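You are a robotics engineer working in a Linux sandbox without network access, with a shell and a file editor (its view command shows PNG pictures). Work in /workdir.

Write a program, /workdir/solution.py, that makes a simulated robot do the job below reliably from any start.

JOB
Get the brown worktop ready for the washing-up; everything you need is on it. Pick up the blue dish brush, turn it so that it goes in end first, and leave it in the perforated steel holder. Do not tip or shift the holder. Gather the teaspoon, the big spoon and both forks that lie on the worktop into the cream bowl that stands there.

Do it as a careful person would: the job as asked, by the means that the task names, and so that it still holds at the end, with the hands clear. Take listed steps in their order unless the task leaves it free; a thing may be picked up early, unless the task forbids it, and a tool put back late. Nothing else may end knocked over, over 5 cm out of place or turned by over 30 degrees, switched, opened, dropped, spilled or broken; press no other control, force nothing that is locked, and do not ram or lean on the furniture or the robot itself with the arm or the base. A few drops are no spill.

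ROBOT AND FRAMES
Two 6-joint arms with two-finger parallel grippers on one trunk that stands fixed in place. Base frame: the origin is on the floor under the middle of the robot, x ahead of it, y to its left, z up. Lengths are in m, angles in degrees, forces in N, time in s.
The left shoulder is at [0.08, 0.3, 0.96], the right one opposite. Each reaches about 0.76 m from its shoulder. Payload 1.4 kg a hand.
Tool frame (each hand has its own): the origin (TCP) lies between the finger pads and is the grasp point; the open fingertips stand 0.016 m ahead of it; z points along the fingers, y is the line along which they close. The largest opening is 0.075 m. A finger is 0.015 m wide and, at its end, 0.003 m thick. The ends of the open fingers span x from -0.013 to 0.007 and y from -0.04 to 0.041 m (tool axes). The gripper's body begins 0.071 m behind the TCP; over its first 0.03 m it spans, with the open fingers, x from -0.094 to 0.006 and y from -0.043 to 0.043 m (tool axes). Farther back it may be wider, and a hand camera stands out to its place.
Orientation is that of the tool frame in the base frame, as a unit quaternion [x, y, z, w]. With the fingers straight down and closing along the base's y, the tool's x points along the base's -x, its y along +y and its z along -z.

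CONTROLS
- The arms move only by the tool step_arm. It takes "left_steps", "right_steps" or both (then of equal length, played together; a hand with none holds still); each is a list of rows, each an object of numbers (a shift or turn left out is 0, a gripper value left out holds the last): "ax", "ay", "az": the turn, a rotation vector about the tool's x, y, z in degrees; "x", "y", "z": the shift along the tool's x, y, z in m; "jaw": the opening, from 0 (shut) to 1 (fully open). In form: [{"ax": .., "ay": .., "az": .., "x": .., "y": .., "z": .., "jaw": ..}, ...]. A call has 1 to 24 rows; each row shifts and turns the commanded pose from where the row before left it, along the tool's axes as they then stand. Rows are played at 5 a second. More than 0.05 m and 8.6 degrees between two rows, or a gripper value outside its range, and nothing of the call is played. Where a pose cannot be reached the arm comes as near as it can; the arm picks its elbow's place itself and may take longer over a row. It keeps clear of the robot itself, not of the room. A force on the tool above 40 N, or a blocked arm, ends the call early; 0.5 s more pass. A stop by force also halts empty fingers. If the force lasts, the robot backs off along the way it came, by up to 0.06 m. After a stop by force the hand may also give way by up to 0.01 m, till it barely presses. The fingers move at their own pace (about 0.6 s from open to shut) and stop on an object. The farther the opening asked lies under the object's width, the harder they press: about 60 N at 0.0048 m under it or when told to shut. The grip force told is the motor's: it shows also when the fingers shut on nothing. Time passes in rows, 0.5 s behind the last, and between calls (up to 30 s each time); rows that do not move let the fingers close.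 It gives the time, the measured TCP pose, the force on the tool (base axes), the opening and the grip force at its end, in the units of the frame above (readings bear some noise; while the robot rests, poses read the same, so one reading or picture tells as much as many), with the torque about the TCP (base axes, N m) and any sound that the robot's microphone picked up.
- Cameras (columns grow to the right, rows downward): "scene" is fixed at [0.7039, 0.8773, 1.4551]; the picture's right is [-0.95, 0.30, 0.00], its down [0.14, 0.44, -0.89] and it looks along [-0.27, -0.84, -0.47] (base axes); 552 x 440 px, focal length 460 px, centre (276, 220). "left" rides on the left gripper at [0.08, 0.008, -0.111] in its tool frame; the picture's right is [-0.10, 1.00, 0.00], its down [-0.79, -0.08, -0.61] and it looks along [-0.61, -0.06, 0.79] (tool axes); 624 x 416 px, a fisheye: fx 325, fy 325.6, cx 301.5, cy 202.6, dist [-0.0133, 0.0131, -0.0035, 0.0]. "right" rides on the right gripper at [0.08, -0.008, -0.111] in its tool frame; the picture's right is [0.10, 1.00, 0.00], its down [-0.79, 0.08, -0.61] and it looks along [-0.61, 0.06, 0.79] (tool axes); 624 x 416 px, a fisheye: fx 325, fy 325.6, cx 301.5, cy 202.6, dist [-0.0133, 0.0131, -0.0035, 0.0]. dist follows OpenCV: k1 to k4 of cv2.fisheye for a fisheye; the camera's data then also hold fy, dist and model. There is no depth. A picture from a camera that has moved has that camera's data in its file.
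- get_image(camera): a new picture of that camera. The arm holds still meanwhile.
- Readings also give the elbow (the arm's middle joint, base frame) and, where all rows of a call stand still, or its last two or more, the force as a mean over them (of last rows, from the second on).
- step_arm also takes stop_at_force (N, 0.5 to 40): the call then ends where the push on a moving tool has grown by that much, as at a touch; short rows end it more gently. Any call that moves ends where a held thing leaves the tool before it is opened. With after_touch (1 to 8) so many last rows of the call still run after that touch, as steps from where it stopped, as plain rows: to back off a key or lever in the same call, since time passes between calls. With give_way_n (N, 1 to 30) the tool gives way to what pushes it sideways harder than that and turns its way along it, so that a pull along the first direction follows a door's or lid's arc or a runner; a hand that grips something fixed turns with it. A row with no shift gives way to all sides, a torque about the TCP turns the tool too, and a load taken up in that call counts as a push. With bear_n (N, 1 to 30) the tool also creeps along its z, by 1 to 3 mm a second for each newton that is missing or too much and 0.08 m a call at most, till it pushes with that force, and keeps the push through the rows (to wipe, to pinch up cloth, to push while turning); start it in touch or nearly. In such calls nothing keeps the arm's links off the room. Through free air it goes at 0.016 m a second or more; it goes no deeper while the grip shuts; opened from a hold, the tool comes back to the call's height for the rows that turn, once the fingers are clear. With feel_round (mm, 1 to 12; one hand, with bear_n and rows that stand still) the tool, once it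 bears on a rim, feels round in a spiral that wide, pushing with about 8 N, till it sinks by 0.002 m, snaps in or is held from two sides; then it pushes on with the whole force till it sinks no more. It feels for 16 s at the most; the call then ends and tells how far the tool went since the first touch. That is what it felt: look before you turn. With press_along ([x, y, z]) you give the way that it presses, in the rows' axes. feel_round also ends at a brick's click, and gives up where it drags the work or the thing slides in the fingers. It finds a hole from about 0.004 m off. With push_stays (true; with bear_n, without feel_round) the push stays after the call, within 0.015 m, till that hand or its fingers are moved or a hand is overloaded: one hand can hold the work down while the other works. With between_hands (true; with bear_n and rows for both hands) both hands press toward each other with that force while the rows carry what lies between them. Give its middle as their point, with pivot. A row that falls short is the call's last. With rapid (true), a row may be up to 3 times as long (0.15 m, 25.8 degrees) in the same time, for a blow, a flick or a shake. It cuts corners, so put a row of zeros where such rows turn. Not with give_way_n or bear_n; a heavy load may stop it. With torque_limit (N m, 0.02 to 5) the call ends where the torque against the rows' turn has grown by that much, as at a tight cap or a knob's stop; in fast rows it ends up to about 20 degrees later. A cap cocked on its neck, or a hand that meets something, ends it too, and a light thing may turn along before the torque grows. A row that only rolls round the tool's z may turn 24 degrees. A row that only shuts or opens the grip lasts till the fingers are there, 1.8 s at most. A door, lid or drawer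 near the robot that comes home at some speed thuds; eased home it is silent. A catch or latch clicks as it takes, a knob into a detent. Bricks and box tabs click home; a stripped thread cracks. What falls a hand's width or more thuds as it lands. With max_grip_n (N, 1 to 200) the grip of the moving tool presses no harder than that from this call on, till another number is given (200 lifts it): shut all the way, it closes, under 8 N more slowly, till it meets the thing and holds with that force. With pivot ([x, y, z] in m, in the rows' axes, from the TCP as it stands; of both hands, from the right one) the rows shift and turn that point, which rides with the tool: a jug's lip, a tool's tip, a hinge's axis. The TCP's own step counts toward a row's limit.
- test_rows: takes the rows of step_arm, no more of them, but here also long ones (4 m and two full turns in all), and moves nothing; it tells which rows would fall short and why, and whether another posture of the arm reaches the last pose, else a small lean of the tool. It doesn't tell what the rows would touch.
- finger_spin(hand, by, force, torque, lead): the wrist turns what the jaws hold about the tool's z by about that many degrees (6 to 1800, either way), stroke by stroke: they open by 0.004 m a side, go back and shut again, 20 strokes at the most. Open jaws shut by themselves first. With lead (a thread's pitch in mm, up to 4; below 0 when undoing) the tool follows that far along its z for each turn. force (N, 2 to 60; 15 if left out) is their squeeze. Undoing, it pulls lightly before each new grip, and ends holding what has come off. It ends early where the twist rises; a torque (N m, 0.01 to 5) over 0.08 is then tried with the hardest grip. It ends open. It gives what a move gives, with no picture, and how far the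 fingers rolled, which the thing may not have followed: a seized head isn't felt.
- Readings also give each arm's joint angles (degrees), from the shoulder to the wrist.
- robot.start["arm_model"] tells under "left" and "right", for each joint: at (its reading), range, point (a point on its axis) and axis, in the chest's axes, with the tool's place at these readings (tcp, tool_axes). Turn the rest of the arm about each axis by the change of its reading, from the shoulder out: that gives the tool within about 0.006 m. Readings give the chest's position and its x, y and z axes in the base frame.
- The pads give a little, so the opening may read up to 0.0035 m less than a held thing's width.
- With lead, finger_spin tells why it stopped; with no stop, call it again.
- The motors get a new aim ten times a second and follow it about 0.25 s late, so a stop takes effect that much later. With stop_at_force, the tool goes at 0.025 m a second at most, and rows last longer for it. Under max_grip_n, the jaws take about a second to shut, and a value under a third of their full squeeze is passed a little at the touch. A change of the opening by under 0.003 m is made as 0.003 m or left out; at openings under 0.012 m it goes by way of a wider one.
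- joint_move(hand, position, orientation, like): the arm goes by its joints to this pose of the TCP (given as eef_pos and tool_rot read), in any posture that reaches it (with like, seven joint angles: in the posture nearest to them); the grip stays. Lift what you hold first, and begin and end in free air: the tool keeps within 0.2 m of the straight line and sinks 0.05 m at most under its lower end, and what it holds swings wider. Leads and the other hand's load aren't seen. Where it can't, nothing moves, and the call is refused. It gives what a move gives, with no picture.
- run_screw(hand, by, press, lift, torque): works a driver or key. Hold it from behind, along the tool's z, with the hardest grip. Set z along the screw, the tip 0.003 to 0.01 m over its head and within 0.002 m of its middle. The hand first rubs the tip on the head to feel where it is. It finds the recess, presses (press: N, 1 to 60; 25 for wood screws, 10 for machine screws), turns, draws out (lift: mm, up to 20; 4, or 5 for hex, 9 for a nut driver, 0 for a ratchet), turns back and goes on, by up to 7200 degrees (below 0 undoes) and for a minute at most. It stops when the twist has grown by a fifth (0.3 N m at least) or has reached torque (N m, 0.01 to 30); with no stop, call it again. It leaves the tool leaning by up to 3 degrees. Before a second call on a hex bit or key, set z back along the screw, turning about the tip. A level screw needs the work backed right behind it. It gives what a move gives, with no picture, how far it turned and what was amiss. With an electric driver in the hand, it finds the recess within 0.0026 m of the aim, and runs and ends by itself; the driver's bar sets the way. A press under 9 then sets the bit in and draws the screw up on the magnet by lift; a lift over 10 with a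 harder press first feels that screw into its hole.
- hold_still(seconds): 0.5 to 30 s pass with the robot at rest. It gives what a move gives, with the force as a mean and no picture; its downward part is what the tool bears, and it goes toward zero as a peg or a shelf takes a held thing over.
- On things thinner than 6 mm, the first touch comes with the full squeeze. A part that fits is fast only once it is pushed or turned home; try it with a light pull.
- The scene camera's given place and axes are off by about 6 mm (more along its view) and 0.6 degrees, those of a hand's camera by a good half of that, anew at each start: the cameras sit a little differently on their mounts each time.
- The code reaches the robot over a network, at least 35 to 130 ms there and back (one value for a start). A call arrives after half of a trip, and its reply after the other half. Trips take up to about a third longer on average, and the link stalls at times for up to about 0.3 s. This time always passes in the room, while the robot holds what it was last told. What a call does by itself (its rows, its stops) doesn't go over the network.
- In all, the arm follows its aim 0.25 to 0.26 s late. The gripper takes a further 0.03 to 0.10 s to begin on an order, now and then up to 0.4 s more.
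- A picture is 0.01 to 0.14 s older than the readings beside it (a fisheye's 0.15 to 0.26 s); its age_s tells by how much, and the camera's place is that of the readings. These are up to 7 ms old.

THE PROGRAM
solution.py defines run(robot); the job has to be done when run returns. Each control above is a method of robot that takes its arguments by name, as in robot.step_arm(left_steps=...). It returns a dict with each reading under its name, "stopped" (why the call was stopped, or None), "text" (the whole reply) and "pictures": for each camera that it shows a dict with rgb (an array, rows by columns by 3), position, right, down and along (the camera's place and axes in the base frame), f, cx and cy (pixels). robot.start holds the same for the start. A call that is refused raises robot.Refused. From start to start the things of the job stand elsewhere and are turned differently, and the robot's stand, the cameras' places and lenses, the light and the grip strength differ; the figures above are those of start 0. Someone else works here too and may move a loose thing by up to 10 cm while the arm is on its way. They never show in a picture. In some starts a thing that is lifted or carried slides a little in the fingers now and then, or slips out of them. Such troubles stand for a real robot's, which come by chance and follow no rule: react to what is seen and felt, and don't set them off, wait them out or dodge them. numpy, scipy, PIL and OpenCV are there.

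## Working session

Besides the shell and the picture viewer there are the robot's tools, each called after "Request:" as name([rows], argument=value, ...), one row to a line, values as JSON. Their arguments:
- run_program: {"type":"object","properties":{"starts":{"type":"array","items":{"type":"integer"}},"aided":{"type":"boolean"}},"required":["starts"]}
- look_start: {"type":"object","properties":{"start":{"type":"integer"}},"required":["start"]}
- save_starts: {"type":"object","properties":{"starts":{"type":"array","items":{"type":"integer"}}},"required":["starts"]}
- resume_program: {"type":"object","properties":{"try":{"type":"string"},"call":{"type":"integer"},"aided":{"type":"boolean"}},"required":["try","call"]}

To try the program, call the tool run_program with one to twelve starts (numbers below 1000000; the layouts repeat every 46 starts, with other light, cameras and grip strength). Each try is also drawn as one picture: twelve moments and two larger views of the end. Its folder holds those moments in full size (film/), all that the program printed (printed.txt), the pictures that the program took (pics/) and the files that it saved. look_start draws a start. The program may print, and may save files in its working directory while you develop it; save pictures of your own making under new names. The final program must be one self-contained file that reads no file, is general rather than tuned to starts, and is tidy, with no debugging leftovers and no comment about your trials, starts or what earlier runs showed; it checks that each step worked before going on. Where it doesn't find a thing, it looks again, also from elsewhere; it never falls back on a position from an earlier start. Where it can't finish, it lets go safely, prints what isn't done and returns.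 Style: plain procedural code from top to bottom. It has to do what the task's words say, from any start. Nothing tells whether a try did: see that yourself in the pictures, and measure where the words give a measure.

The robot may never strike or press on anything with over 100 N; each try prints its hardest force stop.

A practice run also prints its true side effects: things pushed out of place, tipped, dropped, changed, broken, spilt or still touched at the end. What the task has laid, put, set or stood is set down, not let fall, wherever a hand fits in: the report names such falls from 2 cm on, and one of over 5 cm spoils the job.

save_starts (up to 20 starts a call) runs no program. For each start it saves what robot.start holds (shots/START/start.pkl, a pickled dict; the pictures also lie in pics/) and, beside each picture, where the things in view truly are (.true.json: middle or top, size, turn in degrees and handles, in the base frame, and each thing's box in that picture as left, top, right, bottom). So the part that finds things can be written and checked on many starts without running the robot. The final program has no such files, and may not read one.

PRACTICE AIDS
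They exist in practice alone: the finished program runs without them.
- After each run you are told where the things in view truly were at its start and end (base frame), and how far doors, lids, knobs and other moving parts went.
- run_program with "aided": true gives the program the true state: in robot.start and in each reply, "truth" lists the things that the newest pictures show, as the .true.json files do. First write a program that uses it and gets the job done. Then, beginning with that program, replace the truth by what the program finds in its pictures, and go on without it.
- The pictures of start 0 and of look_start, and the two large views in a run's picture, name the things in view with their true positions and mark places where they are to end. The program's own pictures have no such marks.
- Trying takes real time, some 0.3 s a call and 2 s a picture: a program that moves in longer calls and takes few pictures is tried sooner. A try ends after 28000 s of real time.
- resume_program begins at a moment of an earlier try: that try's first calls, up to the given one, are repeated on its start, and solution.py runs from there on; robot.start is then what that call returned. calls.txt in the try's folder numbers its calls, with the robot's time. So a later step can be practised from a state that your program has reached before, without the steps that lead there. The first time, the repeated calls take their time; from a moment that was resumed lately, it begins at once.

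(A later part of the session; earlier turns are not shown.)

```bash
cd /workdir && cat src/c_see.py
```

```text
# ---------------------------------------------------------------- the things' shapes
# A thing's x runs along it towards its head (upwards for what stands). Its outline is made of pairs of
# points, one just inside and one just outside, each as (along, raised, sideways, towards the camera).

BOWL_RADIUS, BOWL_HEIGHT = 0.086, 0.062
HOLDER_RADIUS, HOLDER_HEIGHT = 0.059, 0.148
STANDING = turn("y", -np.pi / 2)
NOT_BROWN, BLUE, LIGHT = np.eye(3, dtype=np.float32)
ANY_STEEL = [NOT_BROWN, BLUE, -0.7 * LIGHT]


def long_shape(along, half_width, raised, cues, roundness, scale=0.001):
    """The shape of a long thing from its profile in mm."""
    along, half_width, raised = np.array([along, half_width, raised]) * scale
    s = np.linspace(along[0] + 0.005, along[-1] - 0.005, 30)
    w, z = np.interp(s, along, half_width), np.interp(s, along, raised)
    sides = [np.c_[s, z, np.maximum(w - 0.002, 0), 0 * s], np.c_[s, z, w + 0.003, 0 * s]]
    ends = [[[along[i] + way * step, raised[i], share * w[i], 0]
             for i, way in ((0, -1), (-1, 1)) for share in (0.1, 0.3, 0.6)] for step in (-0.004, 0.004)]
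    half = np.concatenate([sides, ends], 1)
    return SimpleNamespace(outline=np.stack([half, half * [1, 1, -1, 1]], 1), cues=cues, roundness=roundness,
                           stands=False, along=along, half_width=half_width, raised=raised)


def standing_shape(radius, height, cues, rim=(), walls=(), foot=()):
    """The shape of a round standing thing, with the angles and heights at which its edges show."""
    points = [(height, a) for a in rim] + [(height * share, 82) for share in walls] + [(0.002, a) for a in foot]
    z, angle = np.transpose(points) * [[1], [np.pi / 180]]
    half = np.array([np.c_[z, 0 * z, r * np.sin(angle), r * np.cos(angle)] for r in (radius - 0.003, radius + 0.004)])
    return SimpleNamespace(outline=np.stack([half, half * [1, 1, -1, 1]], 1), cues=cues, roundness=1.0,
                           stands=True, radius=radius, height=height)


SPOON = ([-94.5, -90, -50, 0, 30, 38, 50, 64, 80, 90, 94.5], [2, 5.5, 5, 4, 3, 10, 17, 19.5, 16, 10, 2],
         [-7, -7, -3, 3, 7, 7, 6, 6, 6, 6, 6], [NOT_BROWN], 0.2)
SHAPES = {
    "fork": long_shape([-97.5, -92, -50, 0, 15, 25, 38, 55, 75, 97.5], [2, 5.5, 5, 3, 3.5, 7, 12, 12.5, 12, 11.5],
                       [-9, -9, -6, 0, 1, -1, -6, -9, -3, 9], [NOT_BROWN], 0.2),
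    "big spoon": long_shape(*SPOON),
    "teaspoon": long_shape(*SPOON, scale=0.00074),
    "brush": long_shape([-125, -118, -110, -60, -10, 30, 70, 82, 92, 102, 115, 123], [3, 10, 12, 13, 11, 9, 9, 11, 18, 21, 16, 5],
                        [-13, -13, -12, -7, 2, 10, 14, 13, 11, 10, 10, 10], [BLUE], 0.7),
    "bowl": standing_shape(BOWL_RADIUS, BOWL_HEIGHT, [NOT_BROWN, LIGHT], rim=range(5, 180, 10)),
    "holder": standing_shape(HOLDER_RADIUS, HOLDER_HEIGHT, [NOT_BROWN, LIGHT, -0.5 * LIGHT],
                             range(45, 180, 12), np.linspace(0.1, 0.9, 9), range(10, 80, 20)),
    "salt shaker": standing_shape(0.021, 0.088, [LIGHT], walls=np.linspace(0.1, 0.7, 6), foot=range(10, 80, 20)),
}
LYING_HEIGHT = {"fork": 0.011, "big spoon": 0.009, "teaspoon": 0.007, "brush": 0.02}


def spine(name, along):
    """Points of a long thing's middle line, in its own axes."""
    shape = SHAPES[name]
    return np.stack([along, 0 * along, np.interp(along, shape.along, shape.raised)], -1)


def thing_balls(name, p, R):
    """A long thing as a row of balls, with one more for bristles or the hollow of a spoon."""
    shape = SHAPES[name]
    along = np.linspace(shape.along[0] + 0.004, shape.along[-1] - 0.004, 16)
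    points, radii = spine(name, along), np.interp(along, shape.along, shape.half_width)
    if name == "brush":
        points, radii = np.vstack([points, [0.102, 0, 0.002]]), np.r_[0.6 * radii, 0.022]
    elif name == "fork":
        radii = 0.3 * radii
    else:
        points, radii = np.vstack([points, shape.along[-1] * np.array([0.68, 0, 0])]), np.r_[0.3 * radii, 0.095 * shape.along[-1]]
    return p[..., None, :] + points @ np.swapaxes(R, -1, -2), radii


def at_rest(name, roll):
    """The height and axes of a long thing that lies along x on the worktop, rolled by this angle."""
    if roll == 0:
        return TABLE_Z + LYING_HEIGHT[name], np.eye(3)
    R = turn("y", np.linspace(-0.2, 0.2, 81)) @ turn("x", roll)
    centres, radii = thing_balls(name, np.zeros(3), R)
    heights = (radii - centres[..., 2]).max(1)
    return TABLE_Z + heights.min(), R[heights.argmin()]


def upright_brush(holder, spin, lean, end):
    """Poses of the brush, head up, for a spin about itself, a lean in x and y, and a place of its
    handle's end counted from the middle of the holder's foot."""
    tail, neck = spine("brush", np.array([-0.125, 0.06]))
    R = rotation(np.c_[-lean[:, 1], lean[:, 0], 0 * spin]) @ turn("z", spin) @ Rotation.align_vectors([UP], [neck - tail])[0].as_matrix()
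    return holder.p + end - R @ tail, R


def leaning_brush(holder, spin, way):
    """Poses of the brush at rest in the holder, leaning on the rim in these directions."""
    return upright_brush(holder, spin, 0.62 * way, np.c_[-0.045 * way, 0.012 + 0 * spin])


def heading_of(R):
    return np.arctan2(R[1, 0], R[0, 0])


def corner(a, b):
    """The signed distance from the quarter plane in which a and b are both negative."""
    return np.hypot(np.maximum(a, 0), np.maximum(b, 0)) + np.minimum(np.maximum(a, b), 0)


def distance_to(thing, points, hollow=False):
    """How far points are from a thing. Bowl and holder count as filled unless hollow is set."""
    shape = SHAPES[thing.name]
    if not shape.stands:
        local = (points - thing.p) @ thing.R
        along = np.clip(local[..., 0], shape.along[0], shape.along[-1])
        width, raised = np.interp(along, shape.along, shape.half_width), np.interp(along, shape.along, shape.raised)
        if thing.name == "brush":
            raised, width = raised - 0.008 * (along > 0.075), width + 0.006 * (along > 0.075)
            return np.sqrt((local[..., 0] - along) ** 2 + local[..., 1] ** 2 + (local[..., 2] - raised) ** 2) - width
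        return corner(np.hypot(local[..., 0] - along, local[..., 1]) - width, np.abs(local[..., 2] - raised) - 0.002)
    out, z = np.hypot(points[..., 0] - thing.p[0], points[..., 1] - thing.p[1]), points[..., 2] - TABLE_Z
    solid = corner(out - shape.radius, z - shape.height)
    if not hollow:
        return solid
    if thing.name == "bowl":
        inside = np.minimum(0.091 - np.hypot(out, np.minimum(z, BOWL_HEIGHT) - 0.099), z - 0.015)
    else:
        inside = np.minimum(HOLDER_RADIUS - 0.003 - out, z - 0.004)
    return np.where((inside > 0) & (z > shape.height), np.hypot(inside, solid), np.maximum(solid, inside))


def overlap(a, b):
    """Whether two finds claim the same place."""
    if SHAPES[a.name].stands and SHAPES[b.name].stands:
        return np.linalg.norm(a.p - b.p) < SHAPES[a.name].radius + SHAPES[b.name].radius - 0.01
    if SHAPES[a.name].stands:
        a, b = b, a
    return np.mean(distance_to(b, thing_balls(a.name, a.p, a.R)[0]) < 0.008) > 0.4


# ---------------------------------------------------------------- fitting shapes to pictures

DICE = np.random.default_rng(0)


def optimise(score, middle, spread, rounds=10, count=150):
    """Maximise score, which rates many rows of parameters at once, by sampling round the best so far."""
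    best = middle = np.array(middle, float)
    scatter = np.diag(spread)
    for _ in range(rounds):
        rows = np.vstack([best, middle + DICE.standard_normal((count, len(scatter))) @ scatter])
        rating = score(rows)
        elite = rows[np.argsort(-rating)[:max(count // 8, 12)]]
        scatter = np.vstack([(elite - middle) / np.sqrt(len(elite)), 0.02 * np.diag(spread)])
        best, middle = elite[0], elite.mean(0)
    return best, rating.max()


def outline_points(shape, view, p, R):
    section = np.array([0, 1, shape.roundness])
    across = apply(np.swapaxes(R, -1, -2), np.cross(R[..., 0], view.place - p))
    sideways = apply(R, section * unit(section * across))
    basis = np.stack(np.broadcast_arrays(R[..., 0], R[..., 2], sideways, np.cross(sideways, R[..., 0])), -2)
    return p[:, None] + shape.outline.reshape(-1, 4) @ basis


def outline_fit(name, views, p, R, cues=None):
    """For each pose: how well the pictures show the thing's outline there (up to 1), and the share of it in sight."""
    shape, fit, seen, weights = SHAPES[name], 0, 0, 0
    for view in views:
        values = cues_at(view, outline_points(shape, view, p, R)).reshape(len(p), 2, 2, -1, 3)
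        contrast = np.tanh(np.max([(values[:, 0] - values[:, 1]) @ cue for cue in cues or shape.cues], 0))
        if not shape.stands:
            contrast = 0.75 * contrast.min(1, keepdims=True) + 0.25 * contrast.max(1, keepdims=True)
        weight = 1 / np.maximum(np.linalg.norm(view.place - p, axis=1), 0.2) ** 3
        fit = fit + weight * np.nan_to_num(contrast).mean((1, 2))
        seen = seen + weight * np.isfinite(contrast).mean((1, 2))
        weights = weights + weight
    return 1.1 * fit / (seen + 0.1 * weights), seen / weights


def fit_thing(name, views, p, R, spread, frame=None, cues=None, penalty=None, count=150):
    """Fit a thing near the pose p, R. spread tells how far it may be shifted along, and turned about, the
    axes of a frame; unless one is given, that is level, with its x along the thing."""
    origin, axes = frame or (p, turn("z", heading_of(R)))

    def poses(rows):
        turned = rotation(rows[:, 3:] @ axes.T)
        return origin + turned @ (p - origin) + rows[:, :3] @ axes.T, turned @ R

    def score(rows):
        unlikely = 0.002 * ((rows / (np.array(spread) + 1e-9)) ** 2).sum(1) + (penalty(*poses(rows)) if penalty else 0)
        return outline_fit(name, views, *poses(rows), cues)[0] - unlikely

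    rows, fit = optimise(score, np.zeros(6), spread, 2 + 2 * np.count_nonzero(spread), count)
    found_p, found_R = poses(rows[None])
    return SimpleNamespace(name=name, p=found_p[0], R=found_R[0], fit=fit, seen=outline_fit(name, views, found_p, found_R)[1][0])


def unhidden(views, things, target=None):
    """The views without what these standing things hide: of the worktop, or of a target point."""
    angles = np.linspace(0, 2 * np.pi, 24)
    ring, result = np.c_[np.cos(angles), np.sin(angles), 0 * angles], []
    for view in views:
        cues = view.cues.copy()
        for thing in things:
            shape = SHAPES[thing.name]
            if not shape.stands or (target is not None and np.linalg.norm(view.place - thing.p) > np.linalg.norm(view.place - target)):
                continue
            foot = 0.6 if thing.name == "bowl" else 1
            points = thing.p + np.vstack([ring * shape.radius * foot, ring * shape.radius + shape.height * UP])
            if (unit(points - view.place) @ view.axes[:, 2]).min() > -0.2:
                cv2.fillConvexPoly(cues, cv2.convexHull(np.int32(project(view, points))), (np.nan,) * 3)
        result.append(SimpleNamespace(**{**vars(view), "cues": cues}))
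    return result


def table_grid(low, high, step, z):
    x, y = np.meshgrid(np.arange(low[0], high[0], step), np.arange(low[1], high[1], step), indexing="ij")
    return np.stack([x, y, np.full_like(x, z)], -1)


def peaks(rating, count, apart):
    """The indices of the highest values that lie at least so many cells apart."""
    rating, found = rating.copy(), []
    for _ in range(count):
        i, j = np.unravel_index(rating.argmax(), rating.shape)
        found.append((i, j))
        rating[max(i - apart, 0):i + apart + 1, max(j - apart, 0):j + apart + 1] = -np.inf
    return found


def find_standing(name, views, low, high):
    """Places that look like a standing thing, the likeliest first."""
    grid = table_grid(low, high, 0.006, TABLE_Z)
    rating = np.array([outline_fit(name, views, row, STANDING)[0] for row in grid])
    return [[SimpleNamespace(name=name, p=grid[at], R=STANDING)] for at in peaks(rating, 12, 5)]


def top_map(views, cue, grid):
    """A cue as seen from above, merged from the views, with all but narrow bright shapes taken out."""
    total, weights = 0, 1e-6
    for view in views:
        values = cues_at(view, grid) @ cue
        weight = np.isfinite(values) * (view.place[2] - grid[..., 2]) ** 2 / np.linalg.norm(view.place - grid, axis=-1) ** 5
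        total, weights = total + weight * np.nan_to_num(values), weights + weight
    merged = cv2.GaussianBlur(np.float32(total / weights), (0, 0), 0.7)
    return np.tanh(cv2.morphologyEx(merged, cv2.MORPH_TOPHAT, cv2.getStructuringElement(cv2.MORPH_ELLIPSE, (23, 23))))


def find_lying(name, views, low, high, rests):
    """Places that look like a long thing, the likeliest first, each with the ways in which it may lie there."""
    shape, step, border = SHAPES[name], 0.002, 70
    grid = table_grid(low - step * border, high + step * border, step, rests[0][0])
    above = top_map(views, shape.cues[0], grid)
    x, y = np.mgrid[-border:border + 1, -border:border + 1] * step
    yaws, ratings = np.radians(np.arange(0, 360, 4)), []
    for yaw in yaws:
        s, side = x * np.cos(yaw) + y * np.sin(yaw), np.abs(y * np.cos(yaw) - x * np.sin(yaw))
        side, past = side - np.interp(s, shape.along, shape.half_width), np.abs(s) - shape.along[-1]
        parts = (side < 0) & (past < 0), (np.abs(side - 0.005) < 0.003) & (past < 0), (side < 0.003) & (np.abs(past - 0.01) < 0.005)
        pattern = sum(weight * part / part.sum() for weight, part in zip((1, -0.7, -0.3), parts))
        ratings.append(cv2.matchTemplate(above, np.float32(pattern), cv2.TM_CCORR))
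    places = []
    for i, j in peaks(np.max(ratings, 0), 24, 15):
        yaw = yaws[np.argmax([rating[i, j] for rating in ratings])]
        places.append([SimpleNamespace(name=name, p=np.r_[grid[i + border, j + border, :2], z], R=turn("z", yaw + flip) @ R)
                       for z, R in rests for flip in (0, np.pi)])
    return sorted(places, key=lambda ways: -outline_fit(name, views, *map(np.array, zip(*[(way.p, way.R) for way in ways])))[0].max())


def fit_on_worktop(thing, views):
    """Fit a thing near its pose. Its height is left free only if there are views from several sides."""
    rise, rolled = 0.002 if len(views) > 1 else 0.0005, thing.R[2, 2] < 0.9
    if SHAPES[thing.name].stands:
        return fit_thing(thing.name, views, thing.p, thing.R, [0.005, 0.005, 0, 0, 0, 0])
    return fit_thing(thing.name, views, thing.p, thing.R, [0.005, 0.004, rise * (1 + rolled), 0.1 * rolled, 10 * rise, 0.035])


def find(name, views, low, high, others, count, rests=None):
    """The poses on the worktop, between two corners and beside the other things, that look most like
    this thing, the best first. rests are the ways in which it may lie, if not the right way up."""
    if SHAPES[name].stands:
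        places = find_standing(name, views, low, high)
    else:
        places = find_lying(name, views, low, high, rests or [at_rest(name, 0)])
    found = []
    for ways in places:
        if len(found) < count and not any(overlap(ways[0], other) for other in others + found):
            found.append(max((fit_on_worktop(way, views) for way in ways), key=lambda thing: thing.fit + 0.02 * thing.R[2, 2]))
    found = [thing for thing in found if thing.seen > 0.2 and not any(overlap(thing, other) for other in others)]
    return sorted(found, key=lambda thing: -thing.fit)


def fit_brush_in_holder(holder, views):
    """The pose, leaning in the holder with its head up, in which the brush fits the views best."""
    spin, angle = np.radians(np.mgrid[0:360:45, 0:360:6]).reshape(2, -1)
    p, R = leaning_brush(holder, spin, np.c_[np.cos(angle), np.sin(angle)])
    best = outline_fit("brush", views, p, R)[0].argmax()
    return fit_thing("brush", views, p[best], R[best], [0.006, 0.006, 0.004, 0.05, 0.05, 0.05])


def fit_piece_in_bowl(name, bowl, views, others, heading=None):
    """The pose in the bowl, beside the other pieces, in which a piece fits the views best; near a heading if given."""
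    turned = DICE.uniform(-np.pi, np.pi, 6000) if heading is None else DICE.normal(heading, 0.2, 6000)
    along, across = DICE.uniform([-0.045, -0.035], [0.045, 0.035], (6000, 2)).T
    R = turn("z", turned) @ turn("y", -8 * along + DICE.normal(0, 0.04, 6000))
    p = bowl.p + apply(turn("z", turned), np.c_[along, across, 0 * along + BOWL_HEIGHT + 0.02])
    for _ in range(6):
        centres, radii = thing_balls(name, p, R)
        p[:, 2] -= (distance_to(bowl, centres, True) - radii).min(1)

    def penalty(p, R):
        centres, radii = thing_balls(name, p, R)
        off_bowl = np.abs((distance_to(bowl, centres, True) - radii).min(1))
        shared = [np.mean(distance_to(other, centres) < 0.005, axis=1) for other in others]
        return 10 * np.maximum(off_bowl - 0.008, 0) + np.maximum(np.max([0 * off_bowl] + shared, 0) - 0.4, 0)

    rating = outline_fit(name, views, p, R, ANY_STEEL)[0] - penalty(p, R)
    fits = [fit_thing(name, views, p[i], R[i], [0.004, 0.003, 0.003, 0.15, 0.04, 0.03], cues=ANY_STEEL, penalty=penalty)
            for i in np.argsort(-rating)[:5]]
    return max(fits, key=lambda thing: thing.fit)
```

```bash
cd /workdir && cat src/d_plan.py
```

```text
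# ---------------------------------------------------------------- keeping clear

# The hand as balls (x, y, z, radius) in the tool frame; a finger's y counts from its pad.
FINGER_BALLS = np.array([[4, 1, 13, 3], [-6, 1, 13, 3], [-3, -2, 2, 9], [-6, 0, -12, 13], [-8, 5, -32, 16],
                         [-32, 3, -35, 13], [-12, 8, -58, 20], [-55, 4, -52, 16], [-80, 8, -60, 16]]) / 1000
BODY_BALLS = np.array([[-20, 25, -85, 28], [-20, -25, -85, 28], [-68, 25, -85, 28], [-68, -25, -85, 28],
                       [-44, 0, -120, 35], [-44, 0, -166, 36], [20, 0, -120, 12], [55, 0, -120, 12],
                       [88, 0, -118, 22]]) / 1000
FINGERTIP = 0.016
SEATS_X, SEATS_Z = 0.78, 0.9


def hand_balls(hand, p, R, gap):
    """The fingers, gripper, camera, wrist and forearm as balls. The first four are the fingertips."""
    finger = FINGER_BALLS + [0, gap / 2, 0, 0]
    balls = np.vstack([np.stack([finger, finger * [1, -1, 1, 1]], 1).reshape(-1, 4), BODY_BALLS])
    q = inverse(hand, p, R)
    swing = turn("z", q[..., 0])
    link = swing @ turn("y", q[..., 1] + q[..., 2] + q[..., 3] - np.pi)
    wrist = p - R @ WRIST_TO_TCP
    joint = wrist + WRIST_LINK * link[..., 2]
    back = (swing @ turn("y", q[..., 1] + q[..., 2] - np.pi / 2))[..., 0]
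    arm = np.stack([wrist + 0.07 * link[..., 0], joint, joint - 0.08 * back, joint - 0.16 * back], -2)
    centres = np.concatenate([p[..., None, :] + balls[:, :3] @ np.swapaxes(R, -1, -2), arm], -2)
    return centres, np.r_[balls[:, 3], [0.042] * 4]


def other_hand(hand):
    return "left" if hand == "right" else "right"


def room(job, hand, centres, radii, but=(), into=None):
    """How far each ball is from the things, the seats, the trunk and the other arm. into names the vessel it may enter."""
    back = max([SEATS_X] + [thing.p[0] + HOLDER_RADIUS for thing in job.things.values() if thing.name == "holder"])
    other = tool_pose(job, other_hand(hand))
    distances = [np.maximum(back - centres[..., 0], SEATS_Z - centres[..., 2]),
                 np.maximum(centres[..., 0] - 0.15, np.abs(centres[..., 1]) - 0.2),
                 np.linalg.norm(centres - other[0], axis=-1) - 0.06]
    for centre, radius in zip(*[part[-9:] for part in hand_balls(other_hand(hand), *other, 0)]):
        if np.linalg.norm(centres.mean(-2) - centre, axis=-1).min() < 0.35:
            distances.append(np.linalg.norm(centres - centre, axis=-1) - radius - 0.02)
    distances += [distance_to(thing, centres, key == into) for key, thing in job.things.items() if key not in but]
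    return np.min(distances, 0) - radii


def height(centres, radii):
    """How far each ball is above the worktop."""
    return centres[..., 2] - radii - TABLE_Z


def joint_room(q):
    """By how many degrees each joint stays within its limits."""
    return np.degrees(np.minimum(q - JOINT_LOW, JOINT_HIGH - q))


def lack(value, wanted):
    """The squared share by which the least of the values falls short of what is wanted."""
    return np.maximum(1 - np.min(value, -1) / wanted, 0) ** 2


def carried(p, R, grip):
    """The pose of the held thing for a pose of the tool."""
    return p + apply(R, grip.p), R @ grip.R


def carrying(p, R, grip):
    """The pose of the tool for a pose of the held thing."""
    tool = R @ np.swapaxes(grip.R, -1, -2)
    return p - apply(tool, grip.p), tool


def grip_of(thing, p, R):
    """A thing's pose in the frame of the tool."""
    back = np.swapaxes(R, -1, -2)
    return SimpleNamespace(name=thing.name, p=apply(back, thing.p - p), R=back @ thing.R)


def plan_path(job, hand, goal, but=()):
    """A short way through joint space to the goal that keeps the hand and what it holds clear."""
    start, grip, error = joints(job, hand), job.grips.get(hand), job.errors[hand]
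    t = np.linspace(0, 1, 25)[:, None]
    bends = np.c_[4 * t * (1 - t), 10 * t * (1 - t) * (1 - 2 * t)]

    def paths(rows):
        return start + t * (goal - start) + bends @ rows.reshape(-1, 2, 6)

    def clearance(q):
        p, R = true_pose(hand, q, error)
        parts = [hand_balls(hand, p, R, job.now[hand + "_finger_gap"])]
        parts += [thing_balls(grip.name, *carried(p, R, grip))] if grip else []
        return np.min([np.minimum(room(job, hand, *part, but), height(*part) + 0.005).min(-1) for part in parts], 0), p

    ends = clearance(np.array([start, goal]))[0]
    wanted = np.minimum(np.minimum(ends[0] + 0.15 * t[:, 0], ends[1] + 0.15 * (1 - t[:, 0])), 0.03)
    limits = np.minimum(joint_room(np.array([start, goal])).min(0), 3)

    def score(rows):
        q = paths(rows)
        clear, p = clearance(q)
        length = np.linalg.norm(np.diff(p, axis=1), axis=2).sum(1) + 0.1 * np.linalg.norm(np.diff(q, axis=1), axis=2).sum(1)
        return -length - 30 * np.maximum(wanted - clear, 0).max(1) - 0.1 * np.maximum(limits - joint_room(q), 0).max((1, 2))

    best = np.zeros(12)
    for spread in 0.06, 0.2, 0.4:
        if (clearance(paths(best))[0] > wanted - 0.004).all():
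            break
        best = optimise(score, best, [spread] * 6 + [spread / 3] * 6, 10, 100)[0]
    if (clearance(paths(best))[0] < np.minimum(wanted - 0.006, 0.012)).any():
        raise Setback("there is no clear way for the %s hand" % hand)
    return paths(best)[0]


# ---------------------------------------------------------------- choosing grasps, places and viewpoints

OPENING = {"brush": 0.046, "fork": 0.028, "big spoon": 0.028, "teaspoon": 0.026}
GRASP_ZONE = {"brush": (0.045, 0.07), "fork": (-0.03, 0.012), "big spoon": (-0.03, 0.022), "teaspoon": (-0.02, 0.016)}
VESSEL = {"brush": "holder", "fork": "bowl", "big spoon": "bowl", "teaspoon": "bowl"}
HOVER = 0.07
CAMERA_PLACE = np.array([0.08, 0.0, -0.111])
TABLE_MIDDLE = np.array([0.54, 0.0, TABLE_Z])


def grasp_pose(thing, flip, rows):
    """Tool poses, and how far the fingertips reach past the thing, for rows of: place along the thing,
    forward lean, sideways lean and skew."""
    along, forward_lean, side_lean, skewed = rows.T[:4]
    R = turn("z", heading_of(thing.R) + flip + skewed) @ turn("x", side_lean) @ turn("y", -forward_lean) @ FINGERS_DOWN
    target = thing.p + spine(thing.name, along) @ thing.R.T
    tips = np.array([[x, y * (OPENING[thing.name] / 2 + 0.002), FINGERTIP] for x in (-0.008, 0.007) for y in (-1, 1)])
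    lowest = target[:, 2] + (R[:, 2] @ tips.T).min(1)
    back = np.maximum(TABLE_Z + 0.001 - lowest, 0) / np.maximum(-R[:, 2, 2], 0.3)
    return target - back[:, None] * R[..., 2], R, FINGERTIP - back


def grasp_cost(job, hand, key, flip, rows):
    """What speaks against these grasps: the limits they break, and lesser drawbacks. Also gives the grips."""
    thing = job.things[key]
    p, R, bite = grasp_pose(thing, flip, rows)
    low, high = GRASP_ZONE[thing.name]
    broken = lack(np.c_[rows[:, 0] - low, high - rows[:, 0]] + 0.004, 0.004) + lack(bite[:, None], 0.004)
    for back in 0, HOVER / 2, HOVER:
        at = p - back * R[..., 2]
        centres, radii = hand_balls(hand, at, R, OPENING[thing.name])
        broken = broken + lack(joint_room(joints_for(hand, at, R, job.errors[hand])), 4)
        broken = broken + lack(room(job, hand, centres, radii, [key]), 0.008) + lack(height(centres, radii)[:, 18:], 0.015)
        broken = broken + lack(distance_to(thing, centres[:, 18:]) - radii[18:], 0.008)
    sight = p[:, None] + np.linspace(0.1, 0.9, 5)[:, None] * (at + R @ CAMERA_PLACE - p)[:, None]
    drawbacks = ((rows[:, 1:4] - [0.15, 0, 0]) ** 2 / np.radians([90, 35, 30]) ** 2).sum(1)
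    drawbacks += lack(bite[:, None], 0.012) + 0.1 * ((2 * rows[:, 0] - low - high) / (high - low)) ** 2
    return broken, drawbacks + 0.3 * lack(room(job, hand, sight, 0, [key]), 0.01), grip_of(thing, p, R)


def way_in(job, into, rows):
    """A held thing's poses on its way down to where it is let go. For the holder, rows are: spin, then lean
    and place of the handle's end above the rim, then the same at the bottom; else: heading, dip, roll and place."""
    if into == "holder":
        ends = [np.c_[rows[:, i:i + 4], np.full(len(rows), z)] for i, z in ((1, HOLDER_HEIGHT + 0.03), (5, 0.01))]
        return [upright_brush(job.things[into], rows[:, 0], at[:, :2], at[:, 2:]) for at in np.linspace(*ends, 6)]
    R = turn("z", rows[:, 0]) @ turn("y", rows[:, 1]) @ turn("x", rows[:, 2])
    p = rows[:, 3:6] + (job.things[into].p if into == "bowl" else TABLE_MIDDLE)
    return [(p + rise * UP, R) for rise in (0.05, 0.02, 0)]


def place_guess(into, heading):
    """Where the search for a way in begins, and how widely it looks."""
    if into == "holder":
        return [heading, -0.2, 0, 0, 0, -0.3, 0, 0.02, 0], [0.6, 0.2, 0.2, 0.01, 0.01, 0.2, 0.2, 0.015, 0.015]
    if into == "bowl":
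        return [heading, 0.2, 0, -0.02 * np.cos(heading), -0.02 * np.sin(heading), 0.06], [0.6, 0.1, 0.15, 0.012, 0.012, 0.008]
    return [heading, 0, 0, 0, 0, 0.03], [0.6, 0.1, 0.2, 0.05, 0.25, 0.01]


def place_cost(job, hand, grip, into, rows, but=()):
    """What speaks against these ways of putting the held thing into the holder, into the bowl or onto the worktop."""
    hand_margin, load_margin = {"holder": (0.012, 0.019), "bowl": (0.005, 0.005), "worktop": (0.015, 0.02)}[into]
    broken = 0
    for p, R in way_in(job, into, rows):
        tool_p, tool_R = carrying(p, R, grip)
        balls, (centres, radii) = hand_balls(hand, tool_p, tool_R, OPENING[grip.name]), thing_balls(grip.name, p, R)
        q = joints_for(hand, tool_p, tool_R, job.errors[hand])
        broken = broken + lack(joint_room(q), 4) + lack(room(job, hand, *balls, but, into), hand_margin)
        if into == "holder":
            centres[..., 2] = np.maximum(centres[..., 2], TABLE_Z + 0.04)
        broken = broken + 2 * lack(room(job, hand, centres, radii, but, into), load_margin)
    drawn_back = joints_for(hand, tool_p - 0.04 * tool_R[..., 2], tool_R, job.errors[hand])
    drawbacks = 0.2 * lack(joint_room(q), 15) + 0.03 * (q[:, 4:] ** 2).sum(1) + np.minimum(lack(joint_room(drawn_back), 4), 1)
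    if into == "holder":
        drawbacks += 0.5 * (1 - np.hypot(*rows[:, 5:7].T) / 0.5) ** 2 + 0.5 * ((rows[:, 1:3] - rows[:, 5:7]) ** 2).sum(1)
        drawbacks += (rows[:, 3:5] ** 2).sum(1) / 0.05 ** 2
        head = thing_balls("brush", *leaning_brush(job.things[into], rows[:, 0], unit(rows[:, 5:7])))[0][:, -1]
        for thing in job.things.values():
            if thing.name not in ("holder", "brush"):
                drawbacks += 1.5 * lack(np.linalg.norm(head - thing.p - [-0.02, 0, 0.2], axis=1)[:, None], 0.16)
        drawbacks += np.maximum(head[:, 0] - SEATS_X + 0.03, 0) / 0.05
    elif into == "bowl":
        along, across = apply(turn("z", -rows[:, 0]), rows[:, 3:6]).T[:2]
        drawbacks += (rows[:, 5] - 0.04) / 0.015 + ((along + 0.016) / 0.015) ** 2 + (across / 0.03) ** 2
        drawbacks += ((rows[:, 1] - 0.2) / 0.15) ** 2 + (rows[:, 2] / 0.7) ** 2
    else:
        broken = broken + lack(height(centres, radii), 0.003) + lack(height(*balls) + 0.003, 0.003)
        drawbacks += rows[:, 5] / 0.01 + ((rows[:, 3:5] / [0.04, 0.4]) ** 2).sum(1)
    return broken, drawbacks


def plan_grasp(job, key, place_weight=1, earlier=None):
    """The hand and grasp that best take a thing from the worktop and bring it into its vessel; if an
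    earlier plan is given, that one adjusted."""
    name = job.things[key].name

    def costs(hand, flip, rows):
        broken, drawbacks, grip = grasp_cost(job, hand, key, flip, rows)
        more_broken, more_drawbacks = place_cost(job, hand, grip, VESSEL[name], rows[:, 4:], [key])
        return broken, more_broken, drawbacks + place_weight * more_drawbacks

    def refined(hand, flip, middle, spread, rounds):
        rows, score = optimise(lambda rows: -np.dot([6, 6 * place_weight, 1], costs(hand, flip, rows)), middle, spread, rounds)
        grasp_lack, place_lack, _ = np.ravel(costs(hand, flip, rows[None]))
        return SimpleNamespace(hand=hand, flip=flip, rows=rows, score=score, grasp_lack=grasp_lack, place_lack=place_lack,
                               place_weight=place_weight)

    spread = np.r_[0.01, 0.25, 0.15, 0.08, place_guess(VESSEL[name], 0)[1]]
    if earlier:
        return refined(earlier.hand, earlier.flip, earlier.rows, 0.15 * spread, 8)
    hands = [hand for hand, y in SHOULDER_Y.items() if abs(job.things[key].p[1] - y) < 0.55]
    plans = []
    for _ in range(4):
        rough = [refined(hand, flip, np.r_[np.mean(GRASP_ZONE[name]), 0.4, 0, 0, place_guess(VESSEL[name], heading)[0]], spread, 5)
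                 for hand in hands for flip in (0, np.pi) for heading in np.radians([0, 90, 180, 270])]
        rough = sorted(rough, key=lambda plan: -plan.score)[:4] + plans[:1]
        plans = sorted([refined(plan.hand, plan.flip, plan.rows, 0.4 * spread, 25) for plan in rough], key=lambda plan: -plan.score)
        if plans[0].grasp_lack + place_weight * plans[0].place_lack < 0.05:
            break
    return plans[0]


def plan_place(job, hand, into, earlier=None):
    """The best way to put down what the hand holds: near the earlier one if that still works."""
    grip = job.grips[hand]

    def refined(middle, spread):
        rows, score = optimise(lambda rows: -np.dot([6, 1], place_cost(job, hand, grip, into, rows)), middle, spread, 20)
        return SimpleNamespace(into=into, rows=rows, score=score, lack=place_cost(job, hand, grip, into, rows[None])[0][0])

    plans = [] if earlier is None else [refined(earlier, 0.25 * np.array(place_guess(into, 0)[1]))]
    if not plans or plans[0].lack > 0.3:
        plans += [refined(*place_guess(into, heading)) for heading in np.radians(np.arange(0, 360, 45))]
    return max(plans, key=lambda plan: plan.score + 0.5 * (plan is plans[0]))


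def plan_view(job, hand, points, but=(), apart=(), along=None):
    """Joint angles from which this hand's camera sees the points well: from another side than the
    places in apart and, if given, looking roughly along a direction."""
    camera = [view for view in job.views if view.hand == hand][-1]
    free = np.uint8(np.pad(outside_gripper(camera, 0), 1))
    free = np.minimum(cv2.distanceTransform(free, cv2.DIST_L2, 3), 30) / 30
    middle, start = points.mean(0), joints(job, hand)

    def score(q):
        p, R = true_pose(hand, q, job.errors[hand])
        place = p + R @ camera.mount_place
        local = (points - place[:, None]) @ R @ camera.mount_axes
        shown = cv2.remap(free, np.float32(pixels(camera, local)), None, cv2.INTER_LINEAR).mean(1)
        sight, balls = unit(middle - place), hand_balls(hand, p, R, 0)
        line = middle + np.linspace(0.25, 0.9, 8)[:, None] * (place - middle)[:, None]
        cost = 4 * (1 - shown) + 2 * (1 - unit(local.mean(1))[:, 2]) + 0.05 * ((q - start) ** 2).sum(1)
        cost += ((np.linalg.norm(middle - place, axis=1) - 0.27) / 0.15) ** 2 + 3 * lack(room(job, hand, line, 0, but), 0.03)
        cost += 20 * (lack(joint_room(q), 5) + lack(room(job, hand, *balls), 0.05) + lack(height(*balls), 0.08))
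        cost += 20 * lack(np.linalg.norm(balls[0][:, :, None] - points, axis=-1).min(2) - balls[1], 0.08)
        cost += 2 * (1 + sight[:, 2]) ** 2 if along is None else 1.5 * (1 - np.abs(sight @ along))
        for other in apart:
            cost += 3 * np.maximum(1 - np.linalg.norm(sight - unit(middle - other), axis=1) / 0.5, 0) ** 2
        return -cost

    guesses = [start] + [mirrored(hand, angles) for angles in (SURVEY[0], SURVEY[1], SURVEY[6])]
    return max((optimise(score, guess, [0.25, 0.2, 0.3, 0.2, 0.3, 0.4], 10) for guess in guesses), key=lambda found: found[1])[0]
```

```bash
cd /workdir && cat src/e_move.py src/f_job.py
```

```text
# ---------------------------------------------------------------- moving and looking

# Joint angles of the left arm for the look round and for waiting; the right arm mirrors them.
SURVEY = [[0, 3, 72, 83, 0, 0], [-10, 20, 55, 75, -45, -45], [-25, 30, 40, 70, -30, -100], [0, 20, 60, 75, -5, -90],
          [-25, -10, 105, 75, 10, 20], [0, 20, 65, 60, 20, 105], [-30, 15, 60, 75, 30, 110], [-45, -25, 105, 75, 40, 105]]
WAITING = [20, -12, 88, 80, 0, 0]
# How far a joint's aim has to lead it before friction lets it move.
FRICTION = np.radians([0.25, 0.6, 0.4, 0.35, 0.35, 0.33])


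class Setback(Exception):
    """A step didn't work out."""


def mirrored(hand, angles):
    return np.radians(angles) * (1 if hand == "left" else np.array([-1, 1, 1, 1, -1, -1]))


def joints(job, hand):
    R = Rotation.from_quat(job.now[hand + "_tool_rot"]).as_matrix()
    return inverse(hand, np.array(job.now[hand + "_eef_pos"]), R)


def tool_pose(job, hand):
    return true_pose(hand, joints(job, hand), job.errors[hand])


def play(job, hand, rows):
    """Play rows of steps, and check that they went through and that what is held is still there."""
    for first in range(0, len(rows), 24):
        try:
            job.now = job.robot.step_arm(**{hand + "_steps": rows[first:first + 24]})
        except job.robot.Refused as refusal:
            raise Setback("a move of the %s hand was refused: %s" % (hand, refusal))
        check_grips(job)
        if job.now["stopped"]:
            raise Setback("the %s hand was stopped: %s" % (hand, job.now["stopped"]))


def check_grips(job):
    for hand, grip in list(job.grips.items()):
        least, most = (0.008, 0.03) if grip.name == "brush" else (0.0012, 0.016)
        job.last_places[grip.key] = tool_pose(job, hand)[0]
        if not least < job.now[hand + "_finger_gap"] < most:
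            del job.grips[hand]
            raise Setback("the %s isn't in the fingers" % grip.key)


def rows_through(hand, path, step):
    """Rows that lead through the joint angles of path, at most step long each and easing out at the end."""
    p, R = forward(hand, path)
    turned = Rotation.from_matrix(np.swapaxes(R[:-1], 1, 2) @ R[1:]).magnitude()
    effort = np.r_[0, np.cumsum(np.maximum(np.linalg.norm(np.diff(p, axis=0), axis=1) / step, turned / min(8 * step, 0.12)))]
    easing = min(effort[-1] / 2, 0.4)
    marks = np.r_[np.linspace(0, effort[-1] - easing, int(effort[-1] - easing) + 2), effort[-1]]
    p, R = forward(hand, np.transpose([np.interp(marks, effort, angles) for angles in path.T]))
    back = np.swapaxes(R[:-1], 1, 2)
    steps = np.c_[apply(back, np.diff(p, axis=0)), Rotation.from_matrix(back @ R[1:]).as_rotvec(degrees=True)]
    return [dict(zip(("x", "y", "z", "ax", "ay", "az"), row)) for row in steps.tolist()]


def follow(job, hand, path, step):
    """Move through the joint angles of path, with each joint's aim leading it by its friction."""
    path = np.vstack([joints(job, hand), path])
    path = np.vstack([np.linspace(a, b, 10, endpoint=False) for a, b in zip(path, path[1:])] + [path[-1]])
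    leads = [job.leads[hand]]
    for change in np.diff(path, axis=0):
        leads.append(np.clip(leads[-1] + 4 * change, -FRICTION, FRICTION))
    job.leads[hand] = np.zeros(6)
    play(job, hand, rows_through(hand, path + leads, step))
    job.leads[hand] = np.clip(path[-1] + leads[-1] - joints(job, hand), -FRICTION, FRICTION)
    FRIC(job, hand, path, step)  # DBG


def settle(job, hand, goal, within):
    """Take out what the soft joints have fallen short by."""
    for _ in range(4):
        (p, R), (wanted_p, wanted_R) = forward(hand, joints(job, hand)), forward(hand, goal)
        miss = np.linalg.norm(p - wanted_p) + 0.05 * Rotation.from_matrix(R.T @ wanted_R).magnitude()
        if miss < within:
            return
        follow(job, hand, [goal], 0.006)
    if miss > 0.015:
        raise Setback("the %s hand doesn't get where it should" % hand)


def travel(job, hand, goal, but=()):
    follow(job, hand, plan_path(job, hand, goal, but)[1:], 0.02 if hand in job.grips else 0.035)


def slide(job, hand, p, R, step=0.008):
    """Move the tool in a straight line to a true pose. Gives the joint angles there."""
    start_p, start_R = tool_pose(job, hand)
    t = np.linspace(0, 1, 6)[1:, None]
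    turning = rotation(t * Rotation.from_matrix(start_R.T @ R).as_rotvec())
    path = joints_for(hand, start_p + t * (p - start_p), start_R @ turning, job.errors[hand])
    follow(job, hand, np.clip(path, JOINT_LOW, JOINT_HIGH), step)
    return path[-1]


def set_gap(job, hand, gap):
    play(job, hand, [{"jaw": float(np.clip(gap / FULL_GAP, 0, 1))}])


def wait_aside(job, hand):
    if np.abs(joints(job, hand) - mirrored(hand, WAITING)).max() > 0.1:
        travel(job, hand, mirrored(hand, WAITING))


def look(job, hand):
    job.now = job.robot.hold_still(seconds=0.5)
    view = make_view(hand, job.robot.get_image(camera=hand)["pictures"][hand], job.now)
    add_view(job, view)
    check_grips(job)
    return view


def look_at(job, hand, points, count, but=(), along=None):
    """Views of the points from so many sides, with the fingers shut to keep them out of the picture."""
    views = []
    for _ in range(count):
        travel(job, hand, plan_view(job, hand, points, but, [view.place for view in views], along))
        if job.now[hand + "_finger_gap"] > 0.005:
            set_gap(job, hand, 0)
        views.append(look(job, hand))
    return views


def first_look_round(job):
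    """Raise both hands well over the things, take pictures from many postures and find the arms' errors."""
    for hand in SHOULDER_Y:
        add_view(job, make_view(hand, job.now["pictures"][hand], job.now))
    for hand in SHOULDER_Y:
        p, R = tool_pose(job, hand)
        slide(job, hand, p + 0.09 * UP, R, 0.02)
        set_gap(job, hand, 0)
        follow(job, hand, [mirrored(hand, SURVEY[0])], 0.035)
    for hand in SHOULDER_Y:
        for angles in SURVEY:
            follow(job, hand, [mirrored(hand, angles)], 0.035)
            look(job, hand)
        follow(job, hand, [mirrored(hand, SURVEY[0]), mirrored(hand, WAITING)], 0.035)
    calibrate(job, [0.05, 0.03, 0.02, 0.01, 0.01, 0.005, 0.005, 0.003, 0.003, 0.002, 0.002, 0.002])
    return list(job.views)


def look_round(job):
    """New views of the whole worktop, from those postures for which there is room."""
    views = []
    for hand in SHOULDER_Y:
        wait_aside(job, other_hand(hand))
        set_gap(job, hand, 0)
        for goal in (mirrored(hand, angles) for angles in SURVEY):
            if room(job, hand, *hand_balls(hand, *true_pose(hand, goal, job.errors[hand]), 0)).min() > 0.04:
                travel(job, hand, goal)
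                views.append(look(job, hand))
    return views


# ---------------------------------------------------------------- keeping track of the things

TABLE_LOW, TABLE_HIGH = np.array([0.32, -0.58]), np.array([0.8, 0.64])
LARGE = ["bowl", "holder", "brush", "salt shaker"]
CUTLERY = ["teaspoon", "big spoon", "first fork", "second fork"]
GOOD_FIT, FAIR_FIT = 0.45, 0.3


def name_of(key):
    return "fork" if key.endswith("fork") else key


def others_than(job, key):
    return [thing for other, thing in job.things.items() if other != key]


def contents(job, vessel):
    return [job.things[key] for key in job.done if VESSEL[name_of(key)] == vessel]


def points_of(thing):
    """Points that a camera has to see in order to place the thing."""
    shape = SHAPES[thing.name]
    if not shape.stands:
        return thing_balls(thing.name, thing.p, thing.R)[0]
    return thing.p + turn("z", np.linspace(0, 2 * np.pi, 8, endpoint=False)) @ [shape.radius, 0, shape.height]


def nearer_hand(place):
    return "left" if place[1] > 0 else "right"


def find_all(job, views):
    """Find the large things, then the set of cutlery that explains the pictures best."""
    def finds(name, count):
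        known = list(job.things.values())
        found = find(name, unhidden(views, [] if name == "holder" else known), TABLE_LOW, TABLE_HIGH, known, count)
        return [thing for thing in found if thing.fit > FAIR_FIT]

    for key in LARGE:
        job.things.update(zip([key], finds(key, 3)))
    options = {name: finds(name, 6) + [None] for name in ("teaspoon", "big spoon", "fork")}
    sets = [{key: thing for key, thing in zip(CUTLERY, choice) if thing} for choice in product(*[options[name_of(key)] for key in CUTLERY])]
    sets.sort(key=lambda pieces: -sum(thing.fit for thing in pieces.values()))
    job.things.update(next(pieces for pieces in sets if not any(overlap(a, b) for a, b in combinations(pieces.values(), 2))))
    for k, t in job.things.items(): report(job, k, t)  # DBG


def track(job, key, views, thorough=False):
    """Bring a thing's place on the worktop up to date, looking round it if it may have been moved.
    Gives by how far it has changed, or None if the views don't show it."""
    old, others = job.things[key], [thing for thing in others_than(job, key) if not any(thing is held for held in contents(job, key))]
    views = unhidden(views, others, old.p if SHAPES[old.name].stands else None)
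    new = fit_on_worktop(old, views)
    if thorough or (new.seen > 0.4 and new.fit < GOOD_FIT):
        rests = [(old.p[2], turn("z", -heading_of(old.R)) @ old.R)]
        found = find(old.name, views, old.p[:2] - 0.12, old.p[:2] + 0.12, others, 2, rests)
        if found and found[0].fit > max(new.fit + 0.1, GOOD_FIT):
            new = found[0]
    if thorough or np.linalg.norm(new.p - old.p) > 0.012: report(job, key + "?" * bool(new.fit < FAIR_FIT or new.seen < 0.3), new)  # DBG
    if new.fit < (FAIR_FIT if thorough else GOOD_FIT) or new.seen < 0.3:
        return None
    job.things[key] = new
    for thing in contents(job, key):
        thing.p = thing.p + new.p - old.p
    return np.linalg.norm(new.p - old.p) + 0.1 * np.linalg.norm(new.R[:, 0] - old.R[:, 0])


def track_neighbours(job, key, views):
    """Bring up to date what else stands or lies near the cameras."""
    for other, thing in list(job.things.items()):
        near = [view for view in views if np.linalg.norm(view.place - thing.p) < 0.45]
        if near and other != key and other not in job.done:
            track(job, other, near)


def check_inside(job, key, views, heading=None):
    """Whether the views show a thing in its vessel. If so, it counts as done."""
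    name = name_of(key)
    vessel = job.things[VESSEL[name]]
    if name == "brush":
        thing = fit_brush_in_holder(vessel, views)
    else:
        thing = fit_piece_in_bowl(name, vessel, views, contents(job, "bowl"), heading)
    report(job, key + " in", thing)  # DBG
    if thing.fit < 0.2:
        return False
    job.things[key] = thing
    job.done.append(key)
    return True


def search(job, key):
    """Find a thing whose place isn't known: first round where it last was, then all over the worktop."""
    name, place = name_of(key), job.last_places.get(key)
    for everywhere in (False, True)[place is None:]:
        if everywhere:
            views = look_round(job)
        else:
            hand = nearer_hand(place)
            wait_aside(job, other_hand(hand))
            views = look_at(job, hand, np.r_[place[:2], TABLE_Z] + turn("z", np.arange(6.0)) @ [0.14, 0, 0], 3, list(job.things))
        track_neighbours(job, key, views)
        rests = None if SHAPES[name].stands else [at_rest(name, roll) for roll in np.radians([0, 180, 100, -100][:4 if name == "brush" else 2])]
        others = list(job.things.values())
        found = find(name, unhidden(views, [] if SHAPES[name].stands else others), TABLE_LOW, TABLE_HIGH, others, 3, rests)
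        for t in found: report(job, key + " found", t)  # DBG
        if found and found[0].fit > (FAIR_FIT if everywhere else GOOD_FIT):
            job.things[key] = found[0]
            return
        if place is not None and key in job.lifted and np.linalg.norm((place - job.things[VESSEL[name]].p)[:2]) < 0.2:
            if check_inside(job, key, views):
                return
    raise Setback("the %s is nowhere to be seen" % key)


def lose_sight_of(job, key):
    job.last_places[key] = job.things.pop(key).p
    raise Setback("the %s doesn't show where it was" % key)


# ---------------------------------------------------------------- picking up and putting down

def hover_over(job, key, plan):
    """Bring the open fingers close over a thing, looking at it on the way. Gives the adjusted plan,
    or None if the thing has been moved."""
    hand = plan.hand
    wait_aside(job, other_hand(hand))
    set_gap(job, hand, OPENING[name_of(key)])
    for back in HOVER, 0.03:
        (p,), (R,), _ = grasp_pose(job.things[key], plan.flip, plan.rows[None])
        travel(job, hand, joints_for(hand, p - back * R[:, 2], R, job.errors[hand]))
        views = [look(job, hand)]
        moved = track(job, key, views, True)
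        track_neighbours(job, key, views)
        if moved is None or moved > 0.025:
            return None
        plan = plan_grasp(job, key, plan.place_weight, plan)
        if plan.grasp_lack > 0.7:
            return None
    return plan


def pick_up(job, key):
    """Grasp a thing and lift it off the worktop. Gives the hand, and the way into the vessel that suits the grasp."""
    for _ in range(4):
        hand = nearer_hand(job.things[key].p)
        wait_aside(job, other_hand(hand))
        views = look_at(job, hand, points_of(job.things[key]), 1, [key])
        if track(job, key, views, True) is None:
            lose_sight_of(job, key)
        track_neighbours(job, key, views)
        plan = plan_grasp(job, key)
        if plan.grasp_lack > 0.3:
            plan = plan_grasp(job, key, 0.02)
        say("   plan", key, plan.hand, round(plan.flip), plan.rows, round(plan.grasp_lack, 2), round(plan.place_lack, 2))  # DBG
        if plan.grasp_lack > 0.7:
            raise Setback("the %s can't be reached where it lies" % key)
        plan = hover_over(job, key, plan)
        if plan:
            break
    else:
        raise Setback("the %s doesn't stay in its place" % key)

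    hand = plan.hand
    (p,), (R,), _ = grasp_pose(job.things[key], plan.flip, plan.rows[None])
    settle(job, hand, slide(job, hand, p - 0.015 * R[:, 2], R), 0.0025)
    slide(job, hand, p - 0.005 * UP, R, 0.005)
    say("   at grasp", (tool_pose(job, hand)[0] - p) * 1000, job.now[hand + "_contact_force"])  # DBG
    set_gap(job, hand, 0)
    say("   gap", job.now[hand + "_finger_gap"], job.now[hand + "_grasp_force"], job.now[hand + "_contact_force"])  # DBG
    grip = job.grips[hand] = grip_of(job.things.pop(key), p, R)
    grip.key = key
    check_grips(job)
    job.lifted.append(key)
    slide(job, hand, p + 0.03 * UP - 0.01 * R[:, 2], R)
    return hand, plan.rows[4:]


def held_thing(job, hand):
    p, R = carried(*tool_pose(job, hand), job.grips[hand])
    return SimpleNamespace(name=job.grips[hand].name, p=p, R=R)


def measure_grip(job, hand, views):
    """Find how the held thing sits in the fingers. Gives by how far that has moved its ends, or None if it doesn't show."""
    old, tool = held_thing(job, hand), tool_pose(job, hand)
    is_brush = old.name == "brush"
    fits = [fit_thing(old.name, views, old.p, old.R, [slid, 0.003, 0.004, 0.06 if is_brush else 0.2, pivoted, 0.04], tool,
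                      None if is_brush else ANY_STEEL, count=400) for slid, pivoted in ((0.008, 0.06), (0.015, 0.2), (0.02, 0.5))]
    new = max(fits, key=lambda thing: thing.fit - 0.05 * (thing is not fits[0]))
    report(job, "held before", old); report(job, "held " + old.name, new)  # DBG
    if new.fit < 0.2:
        return None
    vars(job.grips[hand]).update(vars(grip_of(new, *tool)))
    return np.linalg.norm(points_of(new) - points_of(old), axis=1).max()


def joints_along(job, hand, place):
    """The joint angles on a way in."""
    poses = [carrying(p[0], R[0], job.grips[hand]) for p, R in way_in(job, place.into, place.rows[None])]
    return [np.clip(joints_for(hand, p, R, job.errors[hand]), JOINT_LOW, JOINT_HIGH) for p, R in poses]


def line_up(job, hand, vessel, rows):
    """Hold a thing over its vessel, and watch with the other hand till both are known to be where
    they should. Gives the way down."""
    watcher, place = other_hand(hand), plan_place(job, hand, vessel, rows)
    for _ in range(4):
        say("   place", place.rows, round(place.lack, 2))  # DBG
        if place.lack > 0.8:
            raise Setback("the %s doesn't go into the %s as it is held" % (job.grips[hand].key, vessel))
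        wait_aside(job, watcher)
        travel(job, hand, joints_along(job, hand, place)[0])
        points = np.vstack([points_of(held_thing(job, hand)), points_of(job.things[vessel])])
        views = look_at(job, watcher, points, 2, [vessel] + job.done, tool_pose(job, hand)[1][:, 1])
        moved = track(job, vessel, views, True)
        if moved is None:
            lose_sight_of(job, vessel)
        slid = measure_grip(job, hand, views + [look(job, hand)])
        if slid is None:
            continue
        place = plan_place(job, hand, vessel, place.rows)
        way = joints_along(job, hand, place)
        if moved + slid < 0.035 and place.lack < 0.8 and np.abs(way[0] - joints(job, hand)).max() < 0.35:
            say("   place", place.rows, round(place.lack, 2))  # DBG
            return way
    raise Setback("the %s can't be lined up with the %s" % (job.grips[hand].key, vessel))


def set_down(job, hand, way):
    """Lower the held thing along a way, open the fingers and draw the hand back. Gives where the thing was let go."""
    travel(job, hand, way[0])
    settle(job, hand, way[0], 0.003)
    follow(job, hand, way[1:], 0.007)
    settle(job, hand, way[-1], 0.004)
    thing, (p, R) = held_thing(job, hand), tool_pose(job, hand)
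    PEEK(job, hand, thing)  # DBG
    job.last_places[job.grips.pop(hand).key] = thing.p
    set_gap(job, hand, 0.06 if thing.name == "brush" else 0.022)
    slide(job, hand, p - 0.07 * R[:, 2] + 0.01 * UP, R)
    return thing


def put_in(job, key, hand, rows):
    """Put the held thing into its vessel, and check that it has come to rest there."""
    vessel = VESSEL[name_of(key)]
    thing = set_down(job, hand, line_up(job, hand, vessel, rows))
    views = [look(job, other_hand(hand)), look(job, hand)]
    if not check_inside(job, key, views, heading_of(thing.R)):
        raise Setback("the %s doesn't show in the %s" % (key, vessel))


def get_clear(job):
    """After a setback: lay what is still held on the worktop, and raise the hands."""
    for hand in SHOULDER_Y:
        p, R = tool_pose(job, hand)
        if hand not in job.grips and p[2] < TABLE_Z + 0.1:
            set_gap(job, hand, max(job.now[hand + "_finger_gap"], 0.02))
            slide(job, hand, p - 0.04 * R[:, 2] + 0.03 * UP, R)
    for hand, grip in list(job.grips.items()):
        wait_aside(job, other_hand(hand))
        place = plan_place(job, hand, "worktop")
        if place.lack > 1.5:
            raise Setback("there is no place to lay the %s down" % grip.key)
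        set_down(job, hand, joints_along(job, hand, place))


# ---------------------------------------------------------------- the job

def put_away(job, key):
    """Bring one thing into its vessel, beginning anew after a setback."""
    for attempt in range(8):
        try:
            if attempt:
                get_clear(job)
            for needed in VESSEL[name_of(key)], key:
                if needed not in job.things:
                    search(job, needed)
            if key not in job.done:
                put_in(job, key, *pick_up(job, key))
            return
        except Setback as setback:
            print("Setback: %s." % setback)


def run(robot):
    job = SimpleNamespace(robot=robot, now=robot.start, views=[], matches=[], things={}, last_places={}, grips={}, lifted=[], done=[],
                          errors={hand: ERROR_USUAL for hand in SHOULDER_Y}, leads={hand: np.zeros(6) for hand in SHOULDER_Y})
    DEV.job = job  # DBG
    try:
        find_all(job, first_look_round(job))
        for key in ["brush"] + CUTLERY:
            put_away(job, key)
        get_clear(job)
        for hand in SHOULDER_Y:
            wait_aside(job, hand)
    except Setback as setback:
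        print("Stopped: %s." % setback)
    for key in ["brush"] + CUTLERY:
        print("The %s is %sin the %s." % (key, "" if key in job.done else "NOT ", VESSEL[name_of(key)]))
```

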